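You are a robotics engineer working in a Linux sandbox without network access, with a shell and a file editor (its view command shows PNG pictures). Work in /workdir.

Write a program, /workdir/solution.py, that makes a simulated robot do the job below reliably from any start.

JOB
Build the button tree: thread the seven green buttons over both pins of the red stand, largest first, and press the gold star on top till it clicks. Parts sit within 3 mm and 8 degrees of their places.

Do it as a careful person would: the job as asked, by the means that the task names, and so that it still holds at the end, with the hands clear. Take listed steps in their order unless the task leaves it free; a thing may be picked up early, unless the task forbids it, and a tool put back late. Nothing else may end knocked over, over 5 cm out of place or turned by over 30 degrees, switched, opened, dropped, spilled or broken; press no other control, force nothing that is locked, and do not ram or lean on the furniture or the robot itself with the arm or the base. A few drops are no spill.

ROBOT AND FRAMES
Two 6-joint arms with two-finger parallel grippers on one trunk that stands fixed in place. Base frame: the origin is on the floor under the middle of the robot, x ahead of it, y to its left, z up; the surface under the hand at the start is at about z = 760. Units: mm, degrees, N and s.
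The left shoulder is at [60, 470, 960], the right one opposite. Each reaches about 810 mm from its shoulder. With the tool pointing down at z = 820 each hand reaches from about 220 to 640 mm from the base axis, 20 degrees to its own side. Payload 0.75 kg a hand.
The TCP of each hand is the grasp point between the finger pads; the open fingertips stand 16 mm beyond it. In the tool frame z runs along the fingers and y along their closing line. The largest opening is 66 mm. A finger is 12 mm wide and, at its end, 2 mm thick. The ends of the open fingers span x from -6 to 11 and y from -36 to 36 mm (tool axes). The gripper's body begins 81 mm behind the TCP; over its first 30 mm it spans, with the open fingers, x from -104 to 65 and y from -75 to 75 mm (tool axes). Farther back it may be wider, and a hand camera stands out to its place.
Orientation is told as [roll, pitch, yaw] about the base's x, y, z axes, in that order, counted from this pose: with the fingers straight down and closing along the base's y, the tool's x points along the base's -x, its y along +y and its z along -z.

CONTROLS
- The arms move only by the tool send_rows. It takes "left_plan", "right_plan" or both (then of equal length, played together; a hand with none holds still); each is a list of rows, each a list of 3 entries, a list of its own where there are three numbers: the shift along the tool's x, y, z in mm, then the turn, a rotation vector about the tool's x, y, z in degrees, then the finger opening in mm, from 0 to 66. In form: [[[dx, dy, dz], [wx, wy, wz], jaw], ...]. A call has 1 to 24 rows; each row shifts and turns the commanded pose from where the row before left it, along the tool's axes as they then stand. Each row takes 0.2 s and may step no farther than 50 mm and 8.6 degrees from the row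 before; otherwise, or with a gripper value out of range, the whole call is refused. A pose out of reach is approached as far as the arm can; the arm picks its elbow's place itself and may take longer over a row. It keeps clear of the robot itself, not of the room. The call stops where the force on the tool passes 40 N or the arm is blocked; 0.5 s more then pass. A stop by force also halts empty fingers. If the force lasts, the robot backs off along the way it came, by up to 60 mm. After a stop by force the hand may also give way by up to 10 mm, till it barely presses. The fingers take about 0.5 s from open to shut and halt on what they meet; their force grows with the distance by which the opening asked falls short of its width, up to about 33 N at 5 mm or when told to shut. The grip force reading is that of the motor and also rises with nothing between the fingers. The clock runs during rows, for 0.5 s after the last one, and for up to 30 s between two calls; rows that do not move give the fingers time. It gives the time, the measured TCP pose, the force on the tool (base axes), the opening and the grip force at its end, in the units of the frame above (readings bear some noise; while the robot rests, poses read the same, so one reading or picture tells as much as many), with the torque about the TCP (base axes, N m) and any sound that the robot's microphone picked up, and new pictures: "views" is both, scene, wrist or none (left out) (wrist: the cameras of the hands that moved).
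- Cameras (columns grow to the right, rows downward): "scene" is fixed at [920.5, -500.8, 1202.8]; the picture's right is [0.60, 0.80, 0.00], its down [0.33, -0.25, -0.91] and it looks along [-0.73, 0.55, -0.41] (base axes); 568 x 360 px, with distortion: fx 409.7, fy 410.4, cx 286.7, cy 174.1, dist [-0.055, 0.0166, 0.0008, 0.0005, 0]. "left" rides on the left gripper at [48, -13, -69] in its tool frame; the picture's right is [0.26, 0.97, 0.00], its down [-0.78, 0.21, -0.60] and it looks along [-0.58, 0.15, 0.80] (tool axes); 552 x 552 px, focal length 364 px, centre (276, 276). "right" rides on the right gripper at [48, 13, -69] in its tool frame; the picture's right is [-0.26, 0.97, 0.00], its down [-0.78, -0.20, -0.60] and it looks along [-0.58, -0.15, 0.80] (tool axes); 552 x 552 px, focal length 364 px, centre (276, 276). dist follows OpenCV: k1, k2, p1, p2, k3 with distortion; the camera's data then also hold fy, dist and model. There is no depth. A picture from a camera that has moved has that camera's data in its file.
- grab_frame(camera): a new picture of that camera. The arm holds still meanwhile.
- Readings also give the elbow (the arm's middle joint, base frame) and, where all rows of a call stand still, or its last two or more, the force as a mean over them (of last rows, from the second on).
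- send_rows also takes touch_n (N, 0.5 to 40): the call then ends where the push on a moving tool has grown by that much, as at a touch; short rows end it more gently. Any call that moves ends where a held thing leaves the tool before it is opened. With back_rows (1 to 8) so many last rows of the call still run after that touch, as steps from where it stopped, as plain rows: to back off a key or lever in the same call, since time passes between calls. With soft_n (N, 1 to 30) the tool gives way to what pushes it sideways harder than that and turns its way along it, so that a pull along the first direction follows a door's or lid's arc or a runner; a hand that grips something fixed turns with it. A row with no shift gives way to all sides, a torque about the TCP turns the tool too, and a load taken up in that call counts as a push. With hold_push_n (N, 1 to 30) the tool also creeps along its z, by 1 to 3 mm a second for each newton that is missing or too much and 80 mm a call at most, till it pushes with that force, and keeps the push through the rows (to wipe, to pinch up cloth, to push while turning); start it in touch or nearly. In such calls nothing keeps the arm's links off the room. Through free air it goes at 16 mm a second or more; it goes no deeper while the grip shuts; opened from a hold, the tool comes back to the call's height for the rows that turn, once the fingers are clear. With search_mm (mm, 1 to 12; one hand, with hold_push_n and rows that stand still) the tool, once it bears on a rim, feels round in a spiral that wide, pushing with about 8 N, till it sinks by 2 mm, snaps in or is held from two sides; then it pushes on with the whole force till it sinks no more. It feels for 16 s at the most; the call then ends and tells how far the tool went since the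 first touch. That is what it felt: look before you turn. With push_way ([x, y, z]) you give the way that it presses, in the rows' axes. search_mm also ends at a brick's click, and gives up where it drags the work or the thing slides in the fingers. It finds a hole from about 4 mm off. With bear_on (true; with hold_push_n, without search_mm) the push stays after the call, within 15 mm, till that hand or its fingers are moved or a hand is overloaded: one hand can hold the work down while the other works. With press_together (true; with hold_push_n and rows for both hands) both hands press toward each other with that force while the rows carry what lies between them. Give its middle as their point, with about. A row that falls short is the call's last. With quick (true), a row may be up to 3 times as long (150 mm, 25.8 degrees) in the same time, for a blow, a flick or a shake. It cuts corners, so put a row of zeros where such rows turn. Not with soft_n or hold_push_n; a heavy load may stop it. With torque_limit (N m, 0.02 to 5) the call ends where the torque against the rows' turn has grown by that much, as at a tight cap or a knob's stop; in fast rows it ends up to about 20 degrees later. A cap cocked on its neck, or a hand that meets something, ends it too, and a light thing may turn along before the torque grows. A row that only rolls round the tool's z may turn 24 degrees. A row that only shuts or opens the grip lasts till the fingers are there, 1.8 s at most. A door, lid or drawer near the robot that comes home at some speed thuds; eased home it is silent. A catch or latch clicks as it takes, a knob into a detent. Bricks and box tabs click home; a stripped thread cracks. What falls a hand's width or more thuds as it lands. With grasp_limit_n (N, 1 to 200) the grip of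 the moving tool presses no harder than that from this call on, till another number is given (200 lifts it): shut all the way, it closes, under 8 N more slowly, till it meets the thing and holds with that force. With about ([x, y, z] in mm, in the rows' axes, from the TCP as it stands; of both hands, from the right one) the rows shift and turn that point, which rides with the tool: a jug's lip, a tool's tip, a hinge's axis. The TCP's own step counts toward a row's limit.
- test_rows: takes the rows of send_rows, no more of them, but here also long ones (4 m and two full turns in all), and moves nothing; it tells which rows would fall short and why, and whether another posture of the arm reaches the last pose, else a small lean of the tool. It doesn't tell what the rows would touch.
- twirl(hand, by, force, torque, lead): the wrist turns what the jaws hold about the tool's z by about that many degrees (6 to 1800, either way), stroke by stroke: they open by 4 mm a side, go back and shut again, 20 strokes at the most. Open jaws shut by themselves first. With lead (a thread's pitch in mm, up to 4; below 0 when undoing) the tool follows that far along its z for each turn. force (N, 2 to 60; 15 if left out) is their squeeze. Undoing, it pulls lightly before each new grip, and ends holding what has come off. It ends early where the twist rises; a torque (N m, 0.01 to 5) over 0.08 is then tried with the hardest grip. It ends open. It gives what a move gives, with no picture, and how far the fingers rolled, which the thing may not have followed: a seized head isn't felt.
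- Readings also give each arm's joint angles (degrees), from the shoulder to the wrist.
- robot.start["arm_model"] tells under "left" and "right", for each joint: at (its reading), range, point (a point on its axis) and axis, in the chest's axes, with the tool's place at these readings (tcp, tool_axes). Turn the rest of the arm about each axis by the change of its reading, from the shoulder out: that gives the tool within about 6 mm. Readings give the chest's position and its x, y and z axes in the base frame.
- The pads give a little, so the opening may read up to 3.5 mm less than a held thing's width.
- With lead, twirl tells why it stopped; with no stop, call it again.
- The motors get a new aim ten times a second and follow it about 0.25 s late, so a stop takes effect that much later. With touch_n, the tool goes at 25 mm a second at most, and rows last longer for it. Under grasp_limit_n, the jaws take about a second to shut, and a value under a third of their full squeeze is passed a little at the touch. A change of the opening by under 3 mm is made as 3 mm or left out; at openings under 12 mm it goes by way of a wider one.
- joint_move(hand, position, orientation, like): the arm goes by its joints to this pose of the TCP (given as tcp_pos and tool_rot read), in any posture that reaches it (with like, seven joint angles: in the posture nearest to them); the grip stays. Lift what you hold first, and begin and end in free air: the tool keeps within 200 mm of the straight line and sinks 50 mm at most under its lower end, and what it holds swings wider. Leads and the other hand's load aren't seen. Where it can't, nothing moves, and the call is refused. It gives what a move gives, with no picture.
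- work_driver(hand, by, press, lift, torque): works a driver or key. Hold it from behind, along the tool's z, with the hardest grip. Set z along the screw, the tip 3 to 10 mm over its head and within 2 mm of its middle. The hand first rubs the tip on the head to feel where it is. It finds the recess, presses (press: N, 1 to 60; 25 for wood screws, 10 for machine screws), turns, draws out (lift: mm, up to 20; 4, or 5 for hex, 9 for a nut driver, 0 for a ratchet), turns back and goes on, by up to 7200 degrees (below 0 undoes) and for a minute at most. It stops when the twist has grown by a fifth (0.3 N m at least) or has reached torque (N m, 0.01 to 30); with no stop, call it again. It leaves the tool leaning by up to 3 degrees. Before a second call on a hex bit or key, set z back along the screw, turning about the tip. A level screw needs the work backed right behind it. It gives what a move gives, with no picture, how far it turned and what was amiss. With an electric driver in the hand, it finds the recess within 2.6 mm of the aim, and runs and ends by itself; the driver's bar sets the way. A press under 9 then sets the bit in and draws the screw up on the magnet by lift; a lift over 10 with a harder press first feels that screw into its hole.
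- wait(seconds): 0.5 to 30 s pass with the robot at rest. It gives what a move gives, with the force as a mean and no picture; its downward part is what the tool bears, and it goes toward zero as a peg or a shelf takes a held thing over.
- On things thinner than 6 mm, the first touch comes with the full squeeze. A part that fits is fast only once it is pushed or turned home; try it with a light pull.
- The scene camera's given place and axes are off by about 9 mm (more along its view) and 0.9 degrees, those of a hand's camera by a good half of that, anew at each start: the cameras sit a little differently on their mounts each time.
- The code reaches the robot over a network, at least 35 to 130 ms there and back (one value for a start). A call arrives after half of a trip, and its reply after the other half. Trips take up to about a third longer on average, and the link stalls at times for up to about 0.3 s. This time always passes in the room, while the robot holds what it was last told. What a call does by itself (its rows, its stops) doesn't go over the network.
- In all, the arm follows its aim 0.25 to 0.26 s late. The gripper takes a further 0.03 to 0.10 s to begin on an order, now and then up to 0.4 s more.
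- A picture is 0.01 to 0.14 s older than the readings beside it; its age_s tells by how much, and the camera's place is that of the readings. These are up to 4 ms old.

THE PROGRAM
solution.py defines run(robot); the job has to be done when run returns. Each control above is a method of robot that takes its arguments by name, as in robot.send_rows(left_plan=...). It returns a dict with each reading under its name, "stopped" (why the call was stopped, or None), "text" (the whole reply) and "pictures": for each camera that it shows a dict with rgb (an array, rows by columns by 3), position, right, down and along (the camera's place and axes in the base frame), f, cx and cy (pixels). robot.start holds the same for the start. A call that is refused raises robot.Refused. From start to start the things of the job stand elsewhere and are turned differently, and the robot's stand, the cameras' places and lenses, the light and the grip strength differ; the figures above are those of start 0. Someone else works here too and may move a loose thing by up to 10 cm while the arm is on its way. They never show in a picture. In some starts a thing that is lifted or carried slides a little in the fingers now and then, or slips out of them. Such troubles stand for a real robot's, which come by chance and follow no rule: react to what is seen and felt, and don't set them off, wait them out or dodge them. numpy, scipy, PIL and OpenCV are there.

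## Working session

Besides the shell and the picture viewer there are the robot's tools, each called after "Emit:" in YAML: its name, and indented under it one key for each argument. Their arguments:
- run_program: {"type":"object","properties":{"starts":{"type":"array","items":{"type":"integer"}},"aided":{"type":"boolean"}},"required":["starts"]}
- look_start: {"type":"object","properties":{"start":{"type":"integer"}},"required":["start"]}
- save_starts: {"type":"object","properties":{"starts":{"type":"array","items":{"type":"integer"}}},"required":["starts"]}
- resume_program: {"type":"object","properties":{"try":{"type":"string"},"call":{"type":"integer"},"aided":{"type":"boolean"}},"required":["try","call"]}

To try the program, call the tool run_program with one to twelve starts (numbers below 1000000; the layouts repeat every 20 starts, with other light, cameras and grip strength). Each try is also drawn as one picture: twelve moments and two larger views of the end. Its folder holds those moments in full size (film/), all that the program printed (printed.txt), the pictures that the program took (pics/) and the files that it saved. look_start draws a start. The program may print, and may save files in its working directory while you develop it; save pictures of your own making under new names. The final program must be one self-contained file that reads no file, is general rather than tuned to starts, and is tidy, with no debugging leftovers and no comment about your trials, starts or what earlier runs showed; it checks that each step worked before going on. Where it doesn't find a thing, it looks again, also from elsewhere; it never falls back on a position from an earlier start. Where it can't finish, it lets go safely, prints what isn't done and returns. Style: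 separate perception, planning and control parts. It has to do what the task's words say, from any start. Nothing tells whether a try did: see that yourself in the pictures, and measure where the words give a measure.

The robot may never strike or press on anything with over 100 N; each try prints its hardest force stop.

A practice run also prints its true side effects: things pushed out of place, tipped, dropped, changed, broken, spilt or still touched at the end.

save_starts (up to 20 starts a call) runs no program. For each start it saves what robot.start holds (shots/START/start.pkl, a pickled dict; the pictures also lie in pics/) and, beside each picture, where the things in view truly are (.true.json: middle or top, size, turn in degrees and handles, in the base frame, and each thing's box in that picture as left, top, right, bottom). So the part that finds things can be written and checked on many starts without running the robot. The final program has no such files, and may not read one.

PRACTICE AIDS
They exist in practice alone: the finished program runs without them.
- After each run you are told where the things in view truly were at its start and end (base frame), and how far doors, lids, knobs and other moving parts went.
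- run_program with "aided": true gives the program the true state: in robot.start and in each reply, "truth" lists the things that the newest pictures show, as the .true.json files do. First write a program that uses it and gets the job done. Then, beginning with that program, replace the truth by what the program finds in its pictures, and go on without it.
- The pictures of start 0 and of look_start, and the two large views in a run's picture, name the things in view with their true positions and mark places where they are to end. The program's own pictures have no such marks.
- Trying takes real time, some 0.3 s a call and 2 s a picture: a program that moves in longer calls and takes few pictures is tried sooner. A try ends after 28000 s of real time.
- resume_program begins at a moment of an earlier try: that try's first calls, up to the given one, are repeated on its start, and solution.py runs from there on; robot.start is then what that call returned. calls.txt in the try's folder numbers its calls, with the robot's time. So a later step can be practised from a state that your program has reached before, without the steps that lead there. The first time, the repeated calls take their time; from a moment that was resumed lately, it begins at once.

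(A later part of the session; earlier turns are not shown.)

```bash
cd /workdir && sed -n 420,1000p solution.py
```

```text
    for solid in solids:
        seen = transform(to_camera, solid)
        pixels = view.pixels(seen)
        hull = cv2.convexHull(pixels.astype(np.float32), clockwise=False, returnPoints=False).ravel()
        ahead = np.roll(hull, -1)
        sides = pixels[ahead] - pixels[hull]
        lengths = np.linalg.norm(sides, axis=1) + 1e-9
        ends = np.cumsum(lengths)
        marks = np.arange(spacing / 2, min(ends[-1], 4000), spacing)
        k = np.searchsorted(ends, marks)
        share = 1 - (ends[k] - marks) / lengths[k]
        share = (share * seen[hull[k], 2] / (share * seen[hull[k], 2] + (1 - share) * seen[ahead[k], 2]))[:, None]
        found.append((solid[hull[k]] * (1 - share) + solid[ahead[k]] * share,
                      np.c_[sides[k, 1], -sides[k, 0]] / lengths[k, None]))
    points, normals = (np.vstack(column) for column in zip(*found))
    pixels = view.pixels(transform(to_camera, points))
    if len(solids) > 1:
        outer = ~covered(view.mask([(pose, solids)]), pixels + 2.5 * normals)
        return points[outer], pixels[outer], normals[outer]
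    return points, pixels, normals


# wanted picks points of the outline; bloom is by how many pixels all of it may show too far in or out.
Feature = namedtuple('Feature', 'solids colour wanted bloom', defaults=[None, 0.01])
MOST_BLOOM = 1.0    # an outline that is farther in or out belongs to a thing of another size


def find_edges(view, pose, feature, reach, hidden):
    """Searches across a feature's expected outline for where its colour ends."""
    points, pixels, normals = outline(view, pose, feature.solids)
    visible = ~covered(hidden, pixels)
    if feature.wanted:
        visible &= feature.wanted(points)
    points, pixels, normals = points[visible], pixels[visible], normals[visible]
    if not len(points):
        return Edges(view, points, normals, np.zeros(0), 0)
    steps = np.arange(-reach - 6, reach + 6.01, 0.5)
    profiles = view.colours(pixels[:, None] + steps[:, None] * normals[:, None])
    sums = np.cumsum(np.atleast_3d(feature.colour(profiles)), axis=1)
    places = np.arange(12, len(steps) - 12)
    drop = (sums[:, places - 1] - sums[:, places - 6] - sums[:, places + 5] + sums[:, places]).max(-1) / 5
    best = np.argmax(drop * (1 - 0.3 * (steps[places] / reach) ** 2), axis=1)
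    rows, coarse = np.arange(len(points))[:, None], places[best]
    strong = drop[rows[:, 0], best] > 0.25
    place = coarse
    for _ in range(2):
        window = profiles[rows, place[:, None] + np.arange(-6, 7)]
        window = window - 0.5 * window.mean(-1, keepdims=True)
        inside, outside = window[:, :3].mean(1), window[:, -3:].mean(1)
        contrast = inside - outside
        share = np.einsum('nkc,nc->nk', window[:, 2:-2] - outside[:, None], contrast)
        share = np.clip(share / (np.sum(contrast ** 2, 1, keepdims=True) + 1e-6), 0, 1)
        exact = place - 4.5 + share.sum(1)
        place = np.clip(np.round(exact).astype(int), coarse - 4, coarse + 4)
    along = steps[0] + 0.5 * exact
    good = strong & (np.linalg.norm(contrast, axis=1) > 12) & ~covered(hidden, pixels + along[:, None] * normals)
    offsets = np.sum(pixels * normals, 1) + along
    return Edges(view, points[good], normals[good], offsets[good], len(points))


def fit_body(views, pose, features, spread, reaches, masks=None, anchor=None):
    """Moves a body onto its features' outlines in the views; gives its pose and the edges found.

    The spread is about the given pose, or about the anchor where its place is better known.
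    """
    masks = masks or [view.hidden() for view in views]
    from_world = [inverse(view.camera) for view in views for _ in features]
    spread = np.r_[spread, [feature.bloom for feature in features]]
    step = np.zeros(len(spread))
    if anchor is not None:
        step[:3], pose = pose[:3, 3] - anchor, frame(anchor, pose[:3, :3])
    for reach in reaches:
        found = [find_edges(view, nudged(pose, step), feature, reach, mask)
                 for view, mask in zip(views, masks) for feature in features]

        def errors(values):
            moved = nudged(pose, values)
            return np.concatenate([edges.errors(back @ moved) + bloom
                                   for edges, back, bloom in zip(found, from_world, itertools.cycle(values[6:]))])

        step = robust_fit(errors, step, spread, rounds=3)
    blooms = itertools.cycle(np.clip(step[6:], -MOST_BLOOM, MOST_BLOOM))
    return nudged(pose, step), [edges._replace(offsets=edges.offsets - bloom) for edges, bloom in zip(found, blooms)]


DISC = Feature(disc_solids(), lambda rgb: 1 - redness(rgb))
PINS = Feature(pin_solids(), goldness, lambda points: points[:, 2] > TRUNK_HEIGHT + 4)


def spot_stand(view):
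    """The stand's pose by its white disc in a red rim, or None."""
    pitch = 2.0
    grid = np.stack(np.meshgrid(np.arange(200, 750, pitch), np.arange(-450, 450, pitch), indexing='ij'), -1)
    plane = view.colours(view.project(np.eye(4), np.dstack([grid, np.full(grid.shape[:2], BOARD_Z + DISC_HEIGHT)])))
    radii = pitch * np.hypot(*np.mgrid[-18:19, -18:19])
    rim, inner = np.abs(radii - DISC_RADIUS - 2) < 2.5, np.abs(radii - 0.7 * DISC_RADIUS) < 5
    score = (cv2.filter2D(redness(plane), -1, rim / rim.sum())
             * cv2.filter2D(whiteness(plane) * plane.any(-1), -1, inner / inner.sum()))
    best = np.unravel_index(np.argmax(score), score.shape)
    if score[best] < 0.12:
        return None
    pose, (edges,) = fit_body([view], frame([*grid[best], BOARD_Z]), [DISC], [10, 10, 10, 3, 3, 0.01], (6, 4, 3))
    return (pose, edges) if edges.support(pose) > 0.6 and len(edges.points) > 30 else None


class Rig:
    """What is learnt about this robot: motor offsets, camera mounts, and where the stand and its board are."""

    ARM_SPREAD = [1.5, 1.0, 1.0, 2.5, 2.0, 2.5, 4, 4, 4, 0.5, 0.5, 0.5]
    STAND_SPREAD = [30, 30, 0.7, 5]

    def __init__(self, start):
        self.chains = {side: Chain(start, side) for side in SIDES}
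        self.given_mounts = {}
        for side in SIDES:
            picture = start['pictures'][side]
            axes = rotation(rotation_vector(np.c_[picture['right'], picture['down'], picture['along']]))
            self.given_mounts[side] = inverse(self.chains[side].tool) @ frame(picture['position'], axes)
        self.forget()

    def forget(self):
        self.offsets = {side: np.zeros(6) for side in SIDES}
        self.mounts = dict(self.given_mounts)
        self.values = np.zeros(28)
        self.first_guess = self.stand = self.board = None
        self.stand_edges, self.finger_edges = [], []

    def tool(self, side, motors):
        return self.chains[side].pose(motors + self.offsets[side])

    def _adopt(self, values):
        self.values = values
        if self.first_guess is not None:
            self.stand = self.board = nudged(self.first_guess, np.r_[values[:3], 0, 0, values[3]])
        for side, part in zip(SIDES, values[4:].reshape(2, 12)):
            self.offsets[side] = part[:6]
            self.mounts[side] = nudged(self.given_mounts[side], part[6:])

    def _errors(self, values):
        self._adopt(values)
        return np.concatenate(
            [edges.errors(inverse(edges.view.camera) @ self.stand) for edges in self.stand_edges]
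            + [edges.errors(inverse(self.mounts[edges.view.side])) for edges in self.finger_edges])

    def _solve(self, rounds=4):
        self._adopt(robust_fit(self._errors, self.values, self.STAND_SPREAD + 2 * self.ARM_SPREAD, rounds))

    def fit_fingers(self, views):
        """Places each camera relative to its open fingertips."""
        for side in SIDES:
            own = [view for view in views if view.side == side]
            self.finger_edges += self._finger_edges(own)
        self._solve()

    @staticmethod
    def _finger_edges(views):
        """The fingers stay put while the background changes, so the views are merged."""
        merged = views[0].changed(motors=None, rgb=np.float32(np.percentile([view.rgb for view in views], 75, axis=0)))
        tips = Feature(finger_solids(merged.gap), darkness, lambda points: points[:, 2] > -8)
        points, _, normals = outline(merged, merged.tool, tips.solids)
        points, normals = points[tips.wanted(points)], normals[tips.wanted(points)]
        dark = darkness(merged.rgb)

        def contrast(shift):
            pixels = merged.project(merged.tool, points + shift)
            inside, outside = (cv2.remap(dark, *np.float32(pixels + way * normals).T[:, None], cv2.INTER_LINEAR)
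                               for way in (-5, 5))
            return np.mean(inside - outside)

        shift = max(itertools.product(np.arange(-12, 12.1, 1.5), np.arange(-12, 12.1, 1.5), (-9, -6, -3, 0, 3, 6, 9)),
                    key=contrast)
        return fit_body([merged], frame(shift), [tips], [5, 5, 5, 0.5, 0.5, 0.5], (8, 4, 3), [merged.mask([])])[1]

    def fit_disc(self, views):
        """A first calibration from the stand's white disc; False if no view shows it."""
        spotted = [found for found in map(spot_stand, views) if found]
        if not spotted:
            return False
        middle = np.median([pose[:3, 3] for pose, _ in spotted], axis=0)
        spotted = [(pose, edges) for pose, edges in spotted if np.linalg.norm((pose[:3, 3] - middle)[:2]) < 60]
        if self.first_guess is None:
            self.first_guess = frame([*middle[:2], BOARD_Z])
        self.stand_edges = [edges for _, edges in spotted]
        self._solve(rounds=8)
        return bool(spotted)

    def fit_pins(self, views, close_views):
        """The full calibration from disc and pins; gives the share of the pins' outline matched in each close view."""
        axis = np.array([[0, y, z] for y in (-PIN_OFFSET, PIN_OFFSET)
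                         for z in np.arange(TRUNK_HEIGHT + 5, SHORT_PIN - 2, 2)])

        def gold_along_pins(angle):
            return sum(goldness(view.colours(view.project(spun(self.stand, angle), axis)[None])).mean()
                       for view in close_views)

        self.first_guess = spun(self.first_guess, max(np.arange(-88, 90, 4), key=gold_along_pins))
        self._adopt(self.values)
        for reach in (7, 4, 2.5):
            discs = [find_edges(view, self.stand, DISC, reach, view.hidden()) for view in views]
            pins = [find_edges(view, self.stand, PINS, reach, view.hidden()) for view in close_views]
            self.stand_edges = [edges for edges in discs + pins if len(edges.points) > max(12, 0.4 * edges.expected)]
            self._solve()
        return [edges.support(self.stand) for edges in pins]


Sighting = namedtuple('Sighting', 'part pose quality')
COLOURS = {'button': greenness, 'star': goldness}
HOLE_GRID = 0.25    # the pitch at which a button's face is sampled


def patches(view, kind, hidden):
    """Yields the places on the work surface where a kind of part's colour shows, each with its pixels."""
    coloured = np.uint8((COLOURS[kind](view.rgb) > 0.6) & (hidden == 0))
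    coloured = cv2.morphologyEx(coloured, cv2.MORPH_CLOSE, np.ones((5, 5), np.uint8))
    contours = cv2.findContours(coloured, cv2.RETR_EXTERNAL, cv2.CHAIN_APPROX_SIMPLE)[0]
    cv2.drawContours(coloured, [contour for contour in contours if cv2.contourArea(contour) < 60000], -1, 1, -1)
    depth = cv2.distanceTransform(coloured, cv2.DIST_L2, 5)
    labels = cv2.connectedComponents(cv2.morphologyEx(coloured, cv2.MORPH_OPEN, np.ones((3, 3), np.uint8)))[1]
    rows, columns = np.indices(depth.shape)
    for _ in range(30):
        _, radius, _, peak = cv2.minMaxLoc(depth)
        if radius < 5:
            return
        place = view.on_level(np.array(peak, float), BOARD_Z + 5)
        scale = 1.0 if place is None else view.focal / transform(inverse(view.camera), place)[2]
        extent = 1.5 * radius + (8 if kind == 'button' else 22) * scale
        patch = (labels == labels[peak[::-1]]) & (np.hypot(columns - peak[0], rows - peak[1]) < extent)
        depth[patch] = depth[peak[::-1]] = 0
        if place is not None and 6 < radius / scale < 38:
            place = view.on_level(np.array([columns[patch].mean(), rows[patch].mean()]), BOARD_Z + 5)
            if place is not None:
                yield place, patch


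def guesses(view, part, place, patch, hidden):
    """Resting poses of a part at a patch, with how well each covers it, the best first."""
    found = []
    for axes in part.rests:
        pose = frame(place - axes @ part.middle, axes)
        shape = (view.mask([(pose, part.solids)]) > 0) & (hidden == 0)
        found.append((np.count_nonzero(shape & patch) / max(np.count_nonzero(shape | patch), 1), pose))
    return sorted(found, key=lambda guess: -guess[0])


def silhouette(part):
    """A button's glossy side mirrors what it lies on, so only the edge of its face is trusted."""
    if part is STAR:
        return Feature(part.solids, shaded_gold, bloom=0.5)
    return Feature(part.solids, shaded_green, lambda points: points[:, 2] > 2, bloom=0.7)


def side_outline(part):
    """For views that don't show the holes; seen so flatly, the star's underside mirrors the room."""
    if part is STAR:
        return Feature(part.solids, shaded_gold, lambda points: points[:, 2] > 0.3, bloom=0.7)
    return Feature(part.solids, shaded_green, bloom=0.7)


def holes(part):
    """A hole shows dark, or in the colour of what lies behind it."""
    def hollowness(rgb):
        return np.stack([dimness(rgb), -0.6 * COLOURS[part.kind](rgb)], -1)

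    radius, z = (HUB_HOLE_RADIUS, HUB_HOLE_DEPTH) if part is STAR else (HOLE_RADIUS, BUTTON_THICKNESS / 2 - HOLE_DEPTH)
    return [Feature([ring(radius, z, y)], hollowness, bloom=0.7) for y in (-PIN_OFFSET, PIN_OFFSET)]


def shows_holes(view, part, pose):
    above = unit(transform(inverse(pose), view.camera[:3, 3]))[2]
    return above < -0.2 if part is STAR else above > 0.27


def hole_likeness(view, face):
    """How much each point of a grid on a button's face looks like the middle of a hole."""
    radii = HOLE_GRID * np.hypot(*np.mgrid[-16:17, -16:17])
    hole, surround = radii < HOLE_RADIUS, np.abs(radii - HOLE_RADIUS - 1.2) < 0.5
    colours = view.colours(view.project(np.eye(4), face))
    usual = np.float32(cv2.medianBlur(np.uint8(colours), 33))
    unusual = np.linalg.norm(colours - usual, axis=-1) / (np.linalg.norm(usual, axis=-1) + 1)
    return cv2.filter2D(np.minimum(unusual, 0.6), -1, hole / hole.sum() - surround / surround.sum())


def onto_holes(views, pose):
    """A button's pose centred on its holes and turned so that they lie along y, or None if it shows none."""
    grid = np.dstack([*(HOLE_GRID * np.mgrid[-60:61, -60:61]), np.full((121, 121), BUTTON_THICKNESS / 2 - HOLE_DEPTH)])
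    likeness = sum(hole_likeness(view, transform(pose, grid)) for view in views) / len(views)
    angles = np.arange(-90, 90, 2.0)
    spokes = PIN_OFFSET / HOLE_GRID * np.c_[-np.sin(np.radians(angles)), np.cos(np.radians(angles))]
    middles = np.array(list(itertools.product(np.arange(-10, 10.1), repeat=2)))
< truncated lines 290-319 >
    pose = match(views, part, pose, [Feature(part.solids, COLOURS[part.kind])], spread, reaches, masks, anchor).pose
    return pinpoint(views, part, pose, spread, masks, anchor=anchor)


def glimpses(view, kind, tree):
    """Yields what looks like a part from afar, with its size as a share of that part's."""
    hidden, eye = view.hidden([tree]), view.camera[:3, 3]
    for place, patch in patches(view, kind, hidden):
        if np.all((place[:2] > SEARCH_AREA[0]) & (place[:2] < SEARCH_AREA[1])):
            cover, pose, part = max(((*guesses(view, part, place, patch, hidden)[0], part) for part in PARTS
                                     if part.kind == kind), key=lambda guess: guess[0])
            if cover > 0.55:
                seen = match([view], part, pose, [Feature(part.solids, COLOURS[kind])], [30, 30, 30, 8, 8, 12],
                             (6, 4, 2.5), [hidden])
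                ray = transform(seen.pose, part.middle) - eye
                size = (BOARD_Z + 5 - eye[2]) / ray[2]
                whole = np.mean(~covered(hidden, outline(view, seen.pose, part.solids)[1]))
                yield seen._replace(pose=shifted(seen.pose, (size - 1) * ray), quality=seen.quality * whole), size


def survey_parts(views, parts, tree):
    """Rough poses of those of the parts that show in views from afar."""
    things = []
    for seen, size in sorted((glimpse for view in views for kind in COLOURS for glimpse in glimpses(view, kind, tree)),
                             key=lambda glimpse: -glimpse[0].quality):
        if seen.quality > 0.4 and all(np.linalg.norm((seen.pose - other.pose)[:2, 3]) > 22 for other, _ in things):
            things.append((seen, size * seen.part.width))
    gains = np.array([[max(0.0, seen.quality - (np.log(width / part.width) / 0.2) ** 2) * (seen.part.kind == part.kind)
                       for seen, width in things] for part in parts]).reshape(len(parts), -1)
    return {parts[row]: things[column][0].pose for row, column in zip(*linear_sum_assignment(gains, maximize=True))
            if gains[row, column] > 0}


def locate(views, part, near, tree):
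    """The pose of a loose part near a place, from close views of it, or None."""
    masks, best = [view.hidden([tree]) for view in views], Sighting(part, None, 0.55 if part is STAR else 0.7)
    for view, hidden in zip(views, masks):
        for place, patch in patches(view, part.kind, hidden):
            for cover, pose in guesses(view, part, place, patch, hidden)[:3]:
                if cover > 0.5 and np.linalg.norm((place - near)[:2]) < 130 and best.quality < 0.9:
                    seen = refine(views, part, pose, [10, 10, 6, 15, 15, 15], masks, (18, 10, 5, 3))
                    if seen.quality > best.quality and abs(transform(seen.pose, part.middle)[2] - BOARD_Z - 5) < 14:
                        best = seen
    return best.pose


def unmoved(view, part, hold):
    """Whether a held part's holes still show just where its hold puts them."""
    view = view.riding()
    found = [find_edges(view, hold, hole, 3, view.hidden()) for hole in holes(part)]
    return shows_holes(view, part, hold) and np.mean([edges.drift(hold) for edges in found]) < 1.6


def in_hand(view, part, hold):
    """The pose in the tool's frame of the part between the fingers, or None.

    One picture tells depth poorly, so the expected hold is kept to unless the part has slid,
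    and even then a button stays midway between the fingers.
    """
    view = view.riding()
    masks, (spin, play) = [view.hidden()], (4.0, 0.3) if part is STAR else (1.0, 0.2)
    seen = pinpoint([view], part, hold, [0.5, 0.5, 0.5, spin, 1, 2], masks, (8, 5, 3, 2.5))
    if seen.quality > 0.7:
        shift, alignment = np.linalg.norm((seen.pose - hold)[:3, 3]), abs(seen.pose[:3, 2] @ hold[:3, 2])
        if shift < 1.8 and alignment > 0.996:
            return seen.pose
    best = max(seen, Sighting(part, None, 0.6), key=lambda seen: seen.quality)
    anchor = hold[:3, 3] * ((1, 1, 1) if part is STAR else (1, 0, 1))
    for (x, z), turn in itertools.product(((0, 0), (6, 0), (-6, 0), (0, 6)), (0, -20, 20)):
        start = nudged(hold, np.array([x, 0, z, 0, turn, 0]))
        seen = refine([view], part, start, [4, play, 4, 4, 15, 4], masks, (16, 8, 4), anchor)
        if seen.quality > best.quality - 0.03 and abs(seen.pose[1, 3] - anchor[1]) < 0.5 + 3 * play:
            best = seen
            if best.quality > 0.85:
                break
    return best.pose


def sight_pins(view, stand, stacked, load):
    """The stand's pose trimmed, at the same height, to its pins as they show past the load, or None."""
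    bottom, masks = TRUNK_HEIGHT + BUTTON_THICKNESS * stacked, [view.hidden([load])]
    for colour, reaches, play in ((goldness, (8, 4, 3), 0.45), (mirroring, (8, 4, 3), 0.45),
                                  (goldness, (20, 10, 5, 3), 1.5)):
        bare = Feature(pin_solids(bottom), colour, lambda points: points[:, 2] > bottom + 2, bloom=1.0)
        pose, (edges,) = fit_body([view], stand, [bare], [play, play, 0.01, 0.01, 0.01, 0.8], reaches, masks)
        if edges.expected > 10 and edges.support(pose) > 0.5:
            return pose
    return None


def sight_stand(views, stand, stacked):
    """The stand's pose where it has been slid to, by the near edge of its white disc, or None."""
    shifts = np.array(list(itertools.product(np.arange(-130, 131, 2), np.arange(-130, 131, 2), [0])))
    middles, spokes = transform(stand, DISC_HEIGHT * UP) + shifts[:, None], ring(1, 0, count=36)
    score = np.zeros(len(shifts))
    for view in views:
        near = spokes[np.argsort(spokes @ (stand - view.camera)[:3, 3])[:15]]
        inside, outside = (view.colours(view.project(np.eye(4), middles + (DISC_RADIUS + step) * near))
                           for step in (-2.2, 2.2))
        score += np.mean(whiteness(inside) * redness(outside), axis=1)
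    pose = shifted(stand, shifts[np.argmax(score)])
    masks = [view.hidden([(pose, stack_solids(stacked))]) for view in views]
    pose, found = fit_body(views, pose, [DISC], [3, 3, 0.01, 0.01, 0.01, 0.01], (6, 4, 3), masks)
    confirmed = any(edges.expected > 15 and edges.support(pose) > 0.6 for edges in found)
    return pose if score.max() > 0.5 and confirmed else None


def seated(view, part, seat):
    """Whether a part is seen on its seat; the button under it looks much the same, but lower in the picture."""
    seen = match([view], part, seat, [silhouette(part)], [1, 1, 8, 2, 2, 2], (14, 7, 3), [view.hidden()])
    off, ray = (seen.pose - seat)[:3, 3], unit((seat - view.camera)[:3, 3])
    near = np.linalg.norm(np.cross(off, ray)) < (4.5 if part is STAR else 2.8) and np.linalg.norm(off) < 6.5
    return near and seen.quality > 0.5


# ------------------------------------------------------------------ planning

# A hold is the part's pose in the tool's frame; only final holds serve for threading.
Holds = namedtuple('Holds', 'poses widths costs final')
Plan = namedtuple('Plan', 'side hold width spot')    # spot: where to lay the part down, or None for the pins

HOVER = 35.0    # the height from which the hand comes straight down


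def hand_boxes(gap):
    """Boxes round the hand, as low and high corners in the tool's frame with y taken positive."""
    half = gap / 2
    return np.array([[[-4, half, 6], [10, half + 5.5, 16]], [[-7, half, -10], [13, half + 12, 6]],
                     [[-11, half, -35], [19, half + 22, -10]], [[-20, half, -81], [30, half + 38, -35]],
                     [[25, 0, -95], [72, 36, -58]], [[-104, 0, -111], [65, 75, -81]], [[-70, 0, -230], [70, 60, -111]]])


def lifted(poses, height):
    poses = np.array(poses)
    poses[..., 2, 3] += height
    return poses


def side_of(point):
    return 'left' if point[1] > 0 else 'right'


def opening_for(width):
    return np.minimum(FULL_GAP, width + 14)


def button_holds(width):
    """Holds by the rim, with the fingertips' lowest corner just above the underside."""
    holds = []
    for lean, heading in itertools.product(np.arange(-20, 71, 5), np.arange(0, 360, 7.5)):
        anchor = np.mean(FINGER_TIP_X) + 4.2 * np.clip(lean / 25, -1, 1)
        height = 1.8 - BUTTON_THICKNESS / 2 + max((x - anchor) * np.sin(np.radians(lean)) for x in FINGER_TIP_X)
        pose = frame([anchor, 0, FINGER_TIP_Z]) @ inverse(frame(height * UP, tool_axes(heading, lean)))
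        holds.append((pose, width, 0.15 * abs(lean - 22), lean <= 40))
    return Holds(*map(np.array, zip(*holds)))


def star_holds():
    """Holds by the hub with the camera on its side are final; those by the points only move the star about."""
    def hold(place, axes, depth):
        return frame([np.mean(FINGER_TIP_X), 0, FINGER_TIP_Z - depth]) @ inverse(frame(place, axes))

    holds = []
    for face, lean, roll, depth in itertools.product((0, 180), range(50, 121, 10), range(-30, 31, 10), (7, 4)):
        cost = 0.15 * abs(lean - 80) + 0.1 * abs(roll) + (7 - depth)
        holds += [(hold(7.5 * UP, tool_axes(face + roll, lean), depth), HUB_DIAMETER, cost, lean <= 90),
                  (hold(7.5 * UP, tool_axes(face + roll, -lean), depth), HUB_DIAMETER, cost + 2, False)]
    point = STAR_OUTER * rotation([-72, 0, 0]) @ UP + STAR_MIDDLE * UP
    top = STAR_MIDDLE + STAR_OUTER
    for face, turn, lean in itertools.product((0, 180), range(0, 360, 90), range(-30, 41, 10)):
        axes = rotation(face * UP) @ rotation([0, 90, 0]) @ tool_axes(turn, lean)
        height, width = (top / 2, top) if turn % 180 else (point[2], 2 * point[1])
        holds.append((hold(height * UP, axes, 3), width, 8 + 0.1 * abs(lean), False))
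    return Holds(*map(np.array, zip(*holds)))


def laid_down(part, spots, holds):
    """The tool's poses for laying a part on spots; a steeply held button is tipped, to keep the hand up."""
    if part is STAR:
        return spots @ np.linalg.inv(holds)
    tips = np.maximum(0, np.degrees(np.arccos(-holds[..., 2, 2])) - 42)
    poses = spots @ np.linalg.inv(holds)
    across, places = poses[..., :3, 1], np.broadcast_to(spots[..., :3, 3], poses.shape[:-2] + (3,))
    turns = Rotation.from_rotvec((across * tips[..., None]).reshape(-1, 3), degrees=True).as_matrix()
    poses[..., :3, 3] -= places
    poses[..., :3, :] = turns.reshape(poses.shape[:-2] + (3, 3)) @ poses[..., :3, :]
    poses[..., :3, 3] += places
    return lifted(poses, part.reach * np.sin(np.radians(tips)))


class Planner:
    """Chooses viewpoints, holds and routes, given where the stand and the loose parts are."""

    PLENTY = 20.0    # a margin beyond this is no better

    def __init__(self, rig):
        self.rig, self.loose, self.stacked = rig, {}, []
        self.holds = {part: star_holds() if part is STAR else button_holds(part.width) for part in PARTS}
        self.main = None

    def choose_main(self):
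        """The arm on the stand's side does the threading."""
        self.main = side_of(self.rig.stand[:3, 3])

    def seat(self, part):
        """The part's place on the tree."""
        height = TRUNK_HEIGHT + BUTTON_THICKNESS * PARTS.index(part) - part.underside
        return shifted(self.rig.stand, height * UP)

    def _balls(self, without):
        """What stands in the way, as middles and radii of balls; the next seat counts as taken."""
        stand = np.vstack([np.c_[ring(POT_RADIUS - 12, DISC_HEIGHT - 10, count=10), np.full(10, 13)],
                           np.c_[ring(POT_RADIUS + 2, 6, count=12), np.full(12, 12)],
                           [[0, 0, z, 9] for z in np.arange(LONG_PIN - 7, DISC_HEIGHT, -8)]])
        bodies = [(self.rig.stand, stand)]
        bodies += [(self.seat(part), part.balls) for part in PARTS[:len(self.stacked) + 1] if part is not without]
        bodies += [(pose, part.balls) for part, pose in self.loose.items() if part is not without]
        return np.vstack([np.c_[transform(pose, balls[:, :3]), balls[:, 3]] for pose, balls in bodies])

    def on_board(self, points, margin):
        local = transform(inverse(self.rig.board), points)[..., :2]
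        low, high = np.transpose(BOARD_AREA)
        return np.all((local > low + margin) & (local < high - margin), -1)

    def _height(self, poses, points):
        """How far the lowest of some points of the tool is above board, table or the robot's deck."""
        places = np.einsum('nij,mj->nmi', poses[:, :3, :3], points) + poses[:, None, :3, 3]
        ground = np.where(self.on_board(places, -1.0), BOARD_Z, TABLE_Z)
        return np.min(places[..., 2] - np.where(places[..., 0] < DECK_X, DECK_Z, ground), 1)

    def clearances(self, side, poses, gap, without=None, load=None, with_tips=True):
        """From each obstacle, for many poses: of the hand, its load (points in the tool's frame) and the forearm."""
        boxes, balls = hand_boxes(gap), self._balls(without)
        corners = np.array([corner for box in boxes[0 if with_tips else 3:]
                            for corner in itertools.product(box[:, 0], [*box[:, 1], *-box[:, 1]], box[:, 2])])
        if load is not None:
            corners, folded = np.vstack([corners, load]), np.c_[load[:, 0], np.abs(load[:, 1]), load[:, 2]]
            boxes = np.vstack([boxes, [[folded.min(0) * [1, 0, 1], folded.max(0)]]])
        local = np.einsum('nji,nmj->nmi', poses[:, :3, :3], balls[:, :3] - poses[:, None, :3, 3])
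        local[..., 1] = np.abs(local[..., 1])
        hand = np.min([np.linalg.norm(np.maximum(0, np.maximum(low - local, local - high)), axis=-1)
                       for low, high in boxes], axis=0) - balls[:, 3]
        chain = self.rig.chains[side]
        arm = np.linspace(chain.wrist(poses), np.broadcast_to(chain.shoulder, (len(poses), 3)), 20)
        forearm = np.linalg.norm(arm - transform(self.rig.stand, LONG_PIN * UP), axis=-1).min(0) - 40
        return np.c_[hand, forearm, self._height(poses, corners) - 4]

    def room(self, side, poses, gap, without=None, with_tips=True):
        return self.clearances(side, poses, gap, without, with_tips=with_tips).min(1)

    def _merit(self, side, part, poses, widths):
        """The least margin in coming down on each pose from above; only those over 0 will do."""
        shape, chain = poses.shape[:-2], self.rig.chains[side]
        poses, widths = poses.reshape(-1, 4, 4), np.broadcast_to(widths, shape).ravel()
        merits = np.minimum(np.minimum(chain.ease(poses), chain.ease(lifted(poses, HOVER))), self.PLENTY)
        for width in np.unique(widths):
            gap = opening_for(width)
            tips = np.array([[x, y / 2, FINGER_TIP_Z] for x in FINGER_TIP_X for y in (-gap, -width, width, gap)])
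            for margin in (lambda some: 8 * (self._height(some, tips) + 1.5),
                           lambda some: 1.5 * (self.room(side, some, gap, part, with_tips=False) - 3),
                           lambda some: 1.5 * (self.room(side, lifted(some, HOVER), gap, part, with_tips=False) - 3)):
                good = (merits > 0) & (widths == width)
```

```bash
cd /workdir && sed -n 1000,1350p solution.py
```

```text
                good = (merits > 0) & (widths == width)
                if good.any():
                    merits[good] = np.minimum(merits[good], margin(poses[good]))
        return merits.reshape(shape)

    def threading(self, part, holds):
        """For each hold: the margin in threading the part, the cost of the posture, and the part's turn."""
        chain, seat = self.rig.chains[self.main], self.seat(part)
        rise = self.rig.stand[2, 3] + LONG_PIN + 20 - seat[2, 3] - part.underside
        poses = np.array([spun(seat, turn) for turn in (0, 180)])[:, None] @ np.linalg.inv(holds)
        askew = heading_of(np.moveaxis(poses[..., :3, 1], -1, 0)) - 90 - heading_of(seat[:3, 3] - chain.shoulder)
        askew = np.abs((askew + 180) % 360 - 180)
        merits = np.min([chain.ease(poses), chain.ease(lifted(poses, rise)), 75 - askew], axis=0).clip(max=self.PLENTY)
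        best = np.argmax(merits - 0.06 * askew, axis=0), np.arange(len(holds))
        return merits[best], 0.06 * askew[best], 180 * best[0]

    def plan(self, part, shunned=()):
        """The best way to take a loose part: straight to the pins, or to a spot from which that can be done.

        Shunned are the closing lines, in the base's axes, of grips that have failed.
        """
        def worth(merits, costs):
            return np.where(merits > 0, merits + 10 - costs - 2 * np.maximum(0, 7 - merits), -np.inf)

        holds = self.holds[part]
        onward, awkward, _ = self.threading(part, holds.poses)
        onward = np.where(holds.final, onward, 0.0)
        final, costs = np.flatnonzero(onward > 0), holds.costs + awkward
        grips = self.loose[part] @ np.linalg.inv(holds.poses)
        picks = {side: self._merit(side, part, grips, holds.widths) for side in SIDES}
        doubts = 15 * np.sum(np.abs(grips[:, :3, 1] @ np.reshape(shunned, (-1, 3)).T) > 0.97, axis=1)
        direct = worth(np.minimum(picks[self.main], onward), costs + doubts) + 12
        k = np.argmax(direct)
        best, plan = direct[k], Plan(self.main, holds.poses[k], holds.widths[k], None)
        for spots in self._spots(part):
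            if best > 18:
                break
            poses = spots[:, None] @ np.linalg.inv(holds.poses[final])
            later = np.minimum(self._merit(self.main, part, poses, holds.widths[final]), onward[final])
            later = worth(later, costs[final]).max(1, initial=-np.inf)
            spots, later = spots[later > best], later[later > best]
            for side in SIDES if len(spots) else ():
                usable = np.argsort(-worth(picks[side], holds.costs + doubts))[:min(80, np.sum(picks[side] > 0))]
                lowered = laid_down(part, spots[:, None], holds.poses[usable])
                now = self._merit(side, part, lowered, holds.widths[usable])
                now = worth(np.minimum(now, picks[side][usable]), (holds.costs + doubts)[usable])
                both = np.minimum(now, later[:, None]) + 0.05 * (np.maximum(now, later[:, None]) - 30)
                if both.max(initial=-np.inf) > best:
                    spot, k = np.unravel_index(np.argmax(both), both.shape)
                    best, plan = both[spot, k], Plan(side, holds.poses[usable[k]], holds.widths[usable[k]], spots[spot])
        return plan if best > -np.inf else None

    def _spots(self, part):
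        """Yields free, flat places on the board, the best first, each as the part's poses in all its turns."""
        grid = np.array(list(itertools.product(np.arange(-140, 60, 5), np.arange(-300, 301, 10), [0])))
        places, balls = transform(self.rig.board, grid), self._balls(part)
        free = np.min(np.linalg.norm(places[:, None, :2] - balls[:, :2], axis=-1) - balls[:, 3], 1) - part.reach
        aside = np.abs(places[:, 1] - 60 * SIDES[self.main])
        rating = np.where(self.on_board(places, part.reach + 6) & (free > 10),
                          np.minimum(free, 45) - 0.15 * aside - 0.1 * places[:, 0], -np.inf)
        while rating.max() > -np.inf:
            place = places[np.argmax(rating)]
            yield np.array([spun(frame([*place[:2], BOARD_Z]), yaw) @ part.lying
                            for yaw in range(0, 360 if part is STAR else 180, 15)])
            rating[np.linalg.norm(places - place, axis=1) < 40] = -np.inf

    def resting_place(self, side, part, hold, width):
        """Where an arm can best let go of what it holds, as low over the board as the fingers allow, or None."""
        spots = np.array(list(self._spots(part))).reshape(-1, 4, 4)
        for height in (1, 5, 10, 20):
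            merits = self._merit(side, part, laid_down(part, lifted(spots, height), hold), width)
            if merits.max(initial=0) > 0:
                return lifted(spots[np.argmax(merits)], height)
        return None

    def over_pins(self, part, hold, height):
        """The tool's pose that has the part in line with the pins, its underside so high over their top."""
        turn = self.threading(part, hold[None])[2][0]
        return spun(lifted(self.rig.stand, LONG_PIN + height - part.underside), turn) @ inverse(hold)

    def pressing(self, point):
        """The most upright pose that puts a point of the tool between the seated star's shoulders."""
        seat = self.seat(STAR)
        poses = np.array([frame(transform(seat, (STAR_SHOULDERS + 2) * UP), tool_axes(heading_of(seat[:3, 0]), lean))
                          @ frame(-point) for lean in range(10, 51, 5)])
        ease = self.rig.chains[self.main].ease(lifted(poses, HOVER))
        return poses[np.argmax(np.minimum(ease, 10))]

    def vantage(self, side, target, distance, turn, lean):
        """A pose that shows the target ahead of the fingers, from as near as the arm gets, or None."""
        chain, mount = self.rig.chains[side], self.rig.mounts[side]
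        poses = []
        for step in range(16):
            axes = tool_axes(heading_of(target - chain.shoulder) + turn, lean + 1.5 * step)
            ahead = transform(mount, (distance + 6 * step) * np.array([0, -0.24, 0.97]))
            poses.append(frame(target - axes @ ahead, axes))
        poses = np.array(poses)
        good = (chain.ease(poses) > 8) & (self.room(side, poses, FULL_GAP) > 18)
        return poses[np.argmax(good)] if good.any() else None

    def _raised(self, side, pose, height):
        """The pose brought up to a height, and toward the shoulder if the arm's reach asks for it."""
        chain = self.rig.chains[side]
        pose = lifted(pose, max(0.0, height - pose[2, 3]))
        inward = unit((chain.shoulder - chain.wrist(pose)) * [1, 1, 0])
        return shifted(pose, inward * 1.3 * max(0.0, 10 - chain.slack(pose)))

    def route(self, side, start, goal, gap, without=None, load=None):
        """The lowest clear way between two poses, as legs of joint angles."""
        chain, best = self.rig.chains[side], None
        for height in (0, 840, 900, 970, 1010, 1060):
            stops = [start] + [self._raised(side, pose, height) for pose in (start, goal) if pose[2, 3] < height - 5]
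            stops += [goal]
            legs = []
            for first, second in zip(stops, stops[1:]):
                ends = chain.angles(np.array([first, second]))
                count = max(np.abs(ends[1] - ends[0]).max() / 7, np.linalg.norm((second - first)[:3, 3]) / 35)
                legs.append(np.linspace(*ends, int(count) + 2)[1:])
            poses = np.array([start] + [chain.pose(angles) for angles in np.vstack(legs)])
            room = self.clearances(side, poses, gap, without, load)
            away = [np.linalg.norm((poses - end)[:, :2, 3], axis=1, keepdims=True) for end in (start, goal)]
            shortfall = np.max(np.minimum(room[0] + 0.2 * away[0], room[-1] + 0.2 * away[1]).clip(max=22) - room)
            if best is None or shortfall < best[0] - 1:
                best = shortfall, legs
            if shortfall < 2:
                break
        return best[1]


# ------------------------------------------------------------------- control

class Setback(Exception):
    """A step didn't work out; the job takes stock and tries again."""


class Arm:
    """Moves one arm in true poses, making up for the joints' sag and friction."""

    FRICTION = np.array([0.33, 0.72, 0.33, 0.0, 0.0, 0.25])      # half the dead band of each joint
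    COMPLIANCE = np.array([0.23, 0.23, 0.23, 1.0, 0.9, 2.0])    # degrees that a joint gives for 1 N m
    SHOULDER, WRIST = 1, [3, 4]

    def __init__(self, robot, rig, side):
        self.robot, self.rig, self.side, self.chain = robot, rig, side, rig.chains[side]
        self.clicks = 0
        self._read(robot.start)
        self.command = self.motors.copy()
        self.sag, self.way = np.zeros(6), np.zeros(6)
        self.jaw = min(self.gap, FULL_GAP)

    def _read(self, reply):
        """Merges the joint and tool readings into finer motor angles than either gives."""
        self.reply = reply
        angles = np.array(reply[self.side + '_joint angles'], float)[self.chain.used]
        roll, pitch, yaw = reply[self.side + '_tool_rot']
        axes = rotation([0, 0, yaw]) @ rotation([0, pitch, 0]) @ rotation([roll, 0, 0]) @ TOOL_DOWN
        pose, slopes = self.chain.jacobian(angles)
        weights = np.repeat([1 / 0.1, 1 / 0.04], 3)
        error = difference(frame(reply[self.side + '_tcp_pos'], axes), pose)
        self.motors = angles + np.linalg.lstsq(np.vstack([slopes * weights[:, None], np.eye(6) / 0.035]),
                                               np.r_[error * weights, np.zeros(6)], rcond=None)[0]
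        self.gap = float(reply[self.side + '_finger_gap'])
        self.force = np.array(reply[self.side + '_force'], float)
        self.clicks += len(re.findall(r'^heard.*(click|snap)', reply['text'], re.MULTILINE))

    @property
    def angles(self):
        return self.motors + self.rig.offsets[self.side]

    @property
    def pose(self):
        return self.chain.pose(self.angles)

    def view(self):
        return View(self.rig, self.side, self.motors, self.gap, self.reply['pictures'][self.side])

    def _send(self, commands, rest=0, look=False):
        """Plays motor commands, one to a row, then rests."""
        rows, pose = [], self.chain.pose(self.command)
        for command in commands:
            goal = self.chain.pose(command)
            step = inverse(pose) @ goal
            count = int(max(np.linalg.norm(step[:3, 3]) / 48, np.linalg.norm(rotation_vector(step[:3, :3])) / 8.4)) + 1
            whole, start = difference(goal, pose), pose
            for k in range(count):
                goal = nudged(start, whole * (k + 1) / count)
                step, pose = inverse(pose) @ goal, goal
                rows.append([step[:3, 3].tolist(), rotation_vector(step[:3, :3]).tolist(), self.jaw])
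            self.command = command
        rows += [[[0, 0, 0], [0, 0, 0], self.jaw]] * rest
        while rows:
            batch, rows = rows[:24], rows[24:]
            self._play(batch, {'views': 'wrist'} if look and not rows else {})

    def _play(self, rows, options):
        try:
            self._read(self.robot.send_rows(**{self.side + '_plan': rows}, **options))
            trouble = self.reply['stopped'] or ('out of reach' if 'out of reach' in self.reply['text'] else None)
        except self.robot.Refused as refusal:
            trouble = refusal
        if trouble:
            self._stay()
            raise Setback(f'the {self.side} arm was stopped ({str(trouble).split(";")[0]})')

    def _stay(self):
        """Commands the arm to stay where it is, since a stop leaves the commanded pose in doubt."""
        self.command = self.motors + self.sag
        pose = self.chain.pose(self.command)
        orientation = Rotation.from_matrix(pose[:3, :3] @ TOOL_DOWN).as_euler('xyz', degrees=True)
        try:
            self._read(self.robot.joint_move(hand=self.side, position=pose[:3, 3].tolist(),
                                             orientation=orientation.tolist(),
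                                             like=self.reply[self.side + '_joint angles']))
        except self.robot.Refused:
            self.command = self.motors

    def follow(self, path, look=False, rest=1, learn=True):
        """Runs through true joint angles, leading each joint by its lag."""
        commands, last, before = [], self.motors, self.motors
        for angles in path:
            motors = angles - self.rig.offsets[self.side]
            moving = np.abs(motors - last) > 0.06
            self.way = np.where(moving, np.sign(motors - last), self.way)
            last = np.where(moving, motors, last)
            commands.append(motors + self.sag + self.way * self.FRICTION)
        self._send(commands, rest, look)
        if learn:
            lag = self.command - self.motors - self.way * self.FRICTION
            driven = np.abs(last - before) > 0.15
            self.sag = np.where(driven, self.sag + 0.7 * np.clip(lag - self.sag, -1.5, 1.5), self.sag)

    def travel(self, legs, **options):
        """Runs a route, coming nearly to rest at its corners."""
        self.follow([angles for leg in legs for angles in (*leg, leg[-1])], **options)

    def line(self, goal, step=25.0, **options):
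        """A straight move, for short ways that are known to be free."""
        start = self.pose
        whole = difference(goal, start)
        count = int(max(np.linalg.norm(whole[:3]) / step, np.linalg.norm(whole[3:]) / 6)) + 1
        if self.chain.slack(goal) < 1:
            raise Setback(f'a pose is out of the {self.side} arm\'s reach')
        poses = np.array([nudged(start, whole * (k + 1) / count) for k in range(count)])
        self.follow(self.chain.angles(poses), **options)

    def settle(self, goal, within=1.5, tries=3):
        for _ in range(tries):
            if np.linalg.norm(difference(goal, self.pose)[:3]) < within:
                break
            self.line(goal)

    def look(self):
        self._send([], rest=1, look=True)
        return self.view()

    def grip(self, opening, rest=3, look=False):
        self.jaw = float(np.clip(opening, 0, FULL_GAP))
        self._send([], rest, look)

    def _levers(self, point):
        """Where a point of the tool is, and how far a degree of each joint moves it."""
        pose, points, axes = self.chain.solve_forward(self.angles)
        place = transform(pose, point)
        return place, np.radians(np.cross(axes, place - points))

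    def trim(self, point, goal):
        """Moves a point of the tool the last bit across by the wrist, which doesn't stick as the big joints do."""
        place, levers = self._levers(point)
        levers, error, command = levers[self.WRIST, :2], (goal - place)[:2], self.command.copy()
        if np.linalg.norm(error) > 0.5:
            command[self.WRIST] += np.linalg.solve(levers @ levers.T + 2 * np.eye(2), levers @ error)
            self._send([command], rest=1)

    def dip(self, point, height):
        """Lowers a point of the tool by the shoulder alone: the other joints stay stuck and don't wander."""
        joint, (place, levers) = self.SHOULDER, self._levers(point)
        change = (height - place[2]) / levers[joint, 2]
        self.way[joint] = np.sign(change)
        command = self.command.copy()
        command[joint] = self.motors[joint] + change + self.sag[joint] + self.way[joint] * self.FRICTION[joint]
        self._send(np.linspace(self.command, command, int(abs(change) / 0.4) + 2)[1:], rest=1)

    def press(self, forces):
        """Bears straight down with one force after another till it clicks, then eases off."""
        base, clicks = self.command, self.clicks
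        torques = -np.degrees(self.chain.jacobian(self.angles)[1][2]) / 1000
        for force in forces:
            self._send(np.linspace(self.command, base + self.COMPLIANCE * torques * force, 3)[1:], rest=1)
            if self.clicks > clicks:
                break
        self._send(np.linspace(self.command, base, 4)[1:], rest=1)


# ------------------------------------------------------------------- the job

Held = namedtuple('Held', 'arm part hold width')


class Impasse(Exception):
    """The job can't be finished."""


class Job:
    """Takes the parts to the tree one by one, checking each step and starting over after a setback."""

    SURVEY = ((260, 350), (410, 350), (400, 120), (260, 110))    # x, and y toward the arm's own side
    VARIATIONS = ((0, 0, 0), (30, -70, 25), (-30, 90, -20), (60, -20, -35), (0, -110, 0))    # its shifts and turn
    STAND_VIEWS = (((260, 0, 15), (230, -35, 25), (230, 35, 25)),
                   ((170, 25, 25), (170, -25, 25), (160, 0, 30)))    # distance, turn and lean
    CLOSE_VIEWS = (((150, -25, 5), (140, 20, 12), (160, 60, 5), (160, -65, 5), (180, 0, 25), (190, 100, 0)),
                   ((220, 50, 5), (220, -50, 5), (240, 10, 20), (240, -100, 0)))
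    SEAT_VIEWS = ((150, 0, 20), (150, -30, 30), (150, 30, 30))
    ASIDE = ((0, 0), (0, 0), (1.6, 0), (-1.6, 0), (0, 1.3), (0, -1.3), (3, 0), (-3, 0),
             (1.6, 1.5), (-1.6, -1.5), (1.6, -1.5), (-1.6, 1.5))    # of each dip, along and across the camera's view
    CAUGHT = {'button': 6.0, 'star': 4.4}    # a part this far below the long pin's top has both pins in it
    ATTEMPTS, PRESSES = 12, 4

    def __init__(self, robot):
        self.rig = Rig(robot.start)
        self.planner = Planner(self.rig)
        self.arms = {side: Arm(robot, self.rig, side) for side in SIDES}
        self.held = None
        self.failed_grips = []

    @property
    def main(self):
        return self.arms[self.planner.main]

    @property
    def tree(self):
        return self.rig.stand, tree_solids(len(self.planner.stacked))

    def holds_part(self, arm):
        return self.held is not None and self.held.arm is arm

    # Getting about

    def go(self, arm, goal, part=None, look=False):
        """Takes an arm to a pose by a clear route; gives the view from there if asked to."""
        if self.rig.stand is None:
            arm.line(goal, step=45, look=look)
        else:
            load = transform(self.held.hold, np.vstack(self.held.part.solids)[::5]) if self.holds_part(arm) else None
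            arm.travel(self.planner.route(arm.side, arm.pose, goal, max(arm.gap, arm.jaw), part, load), look=look)
        return arm.view() if look else None

    def park(self, arm):
        home = frame([290, 430 * SIDES[arm.side], 1010], TOOL_DOWN)
        if np.linalg.norm(difference(home, arm.pose)) > 40:
            self.go(arm, home)
```

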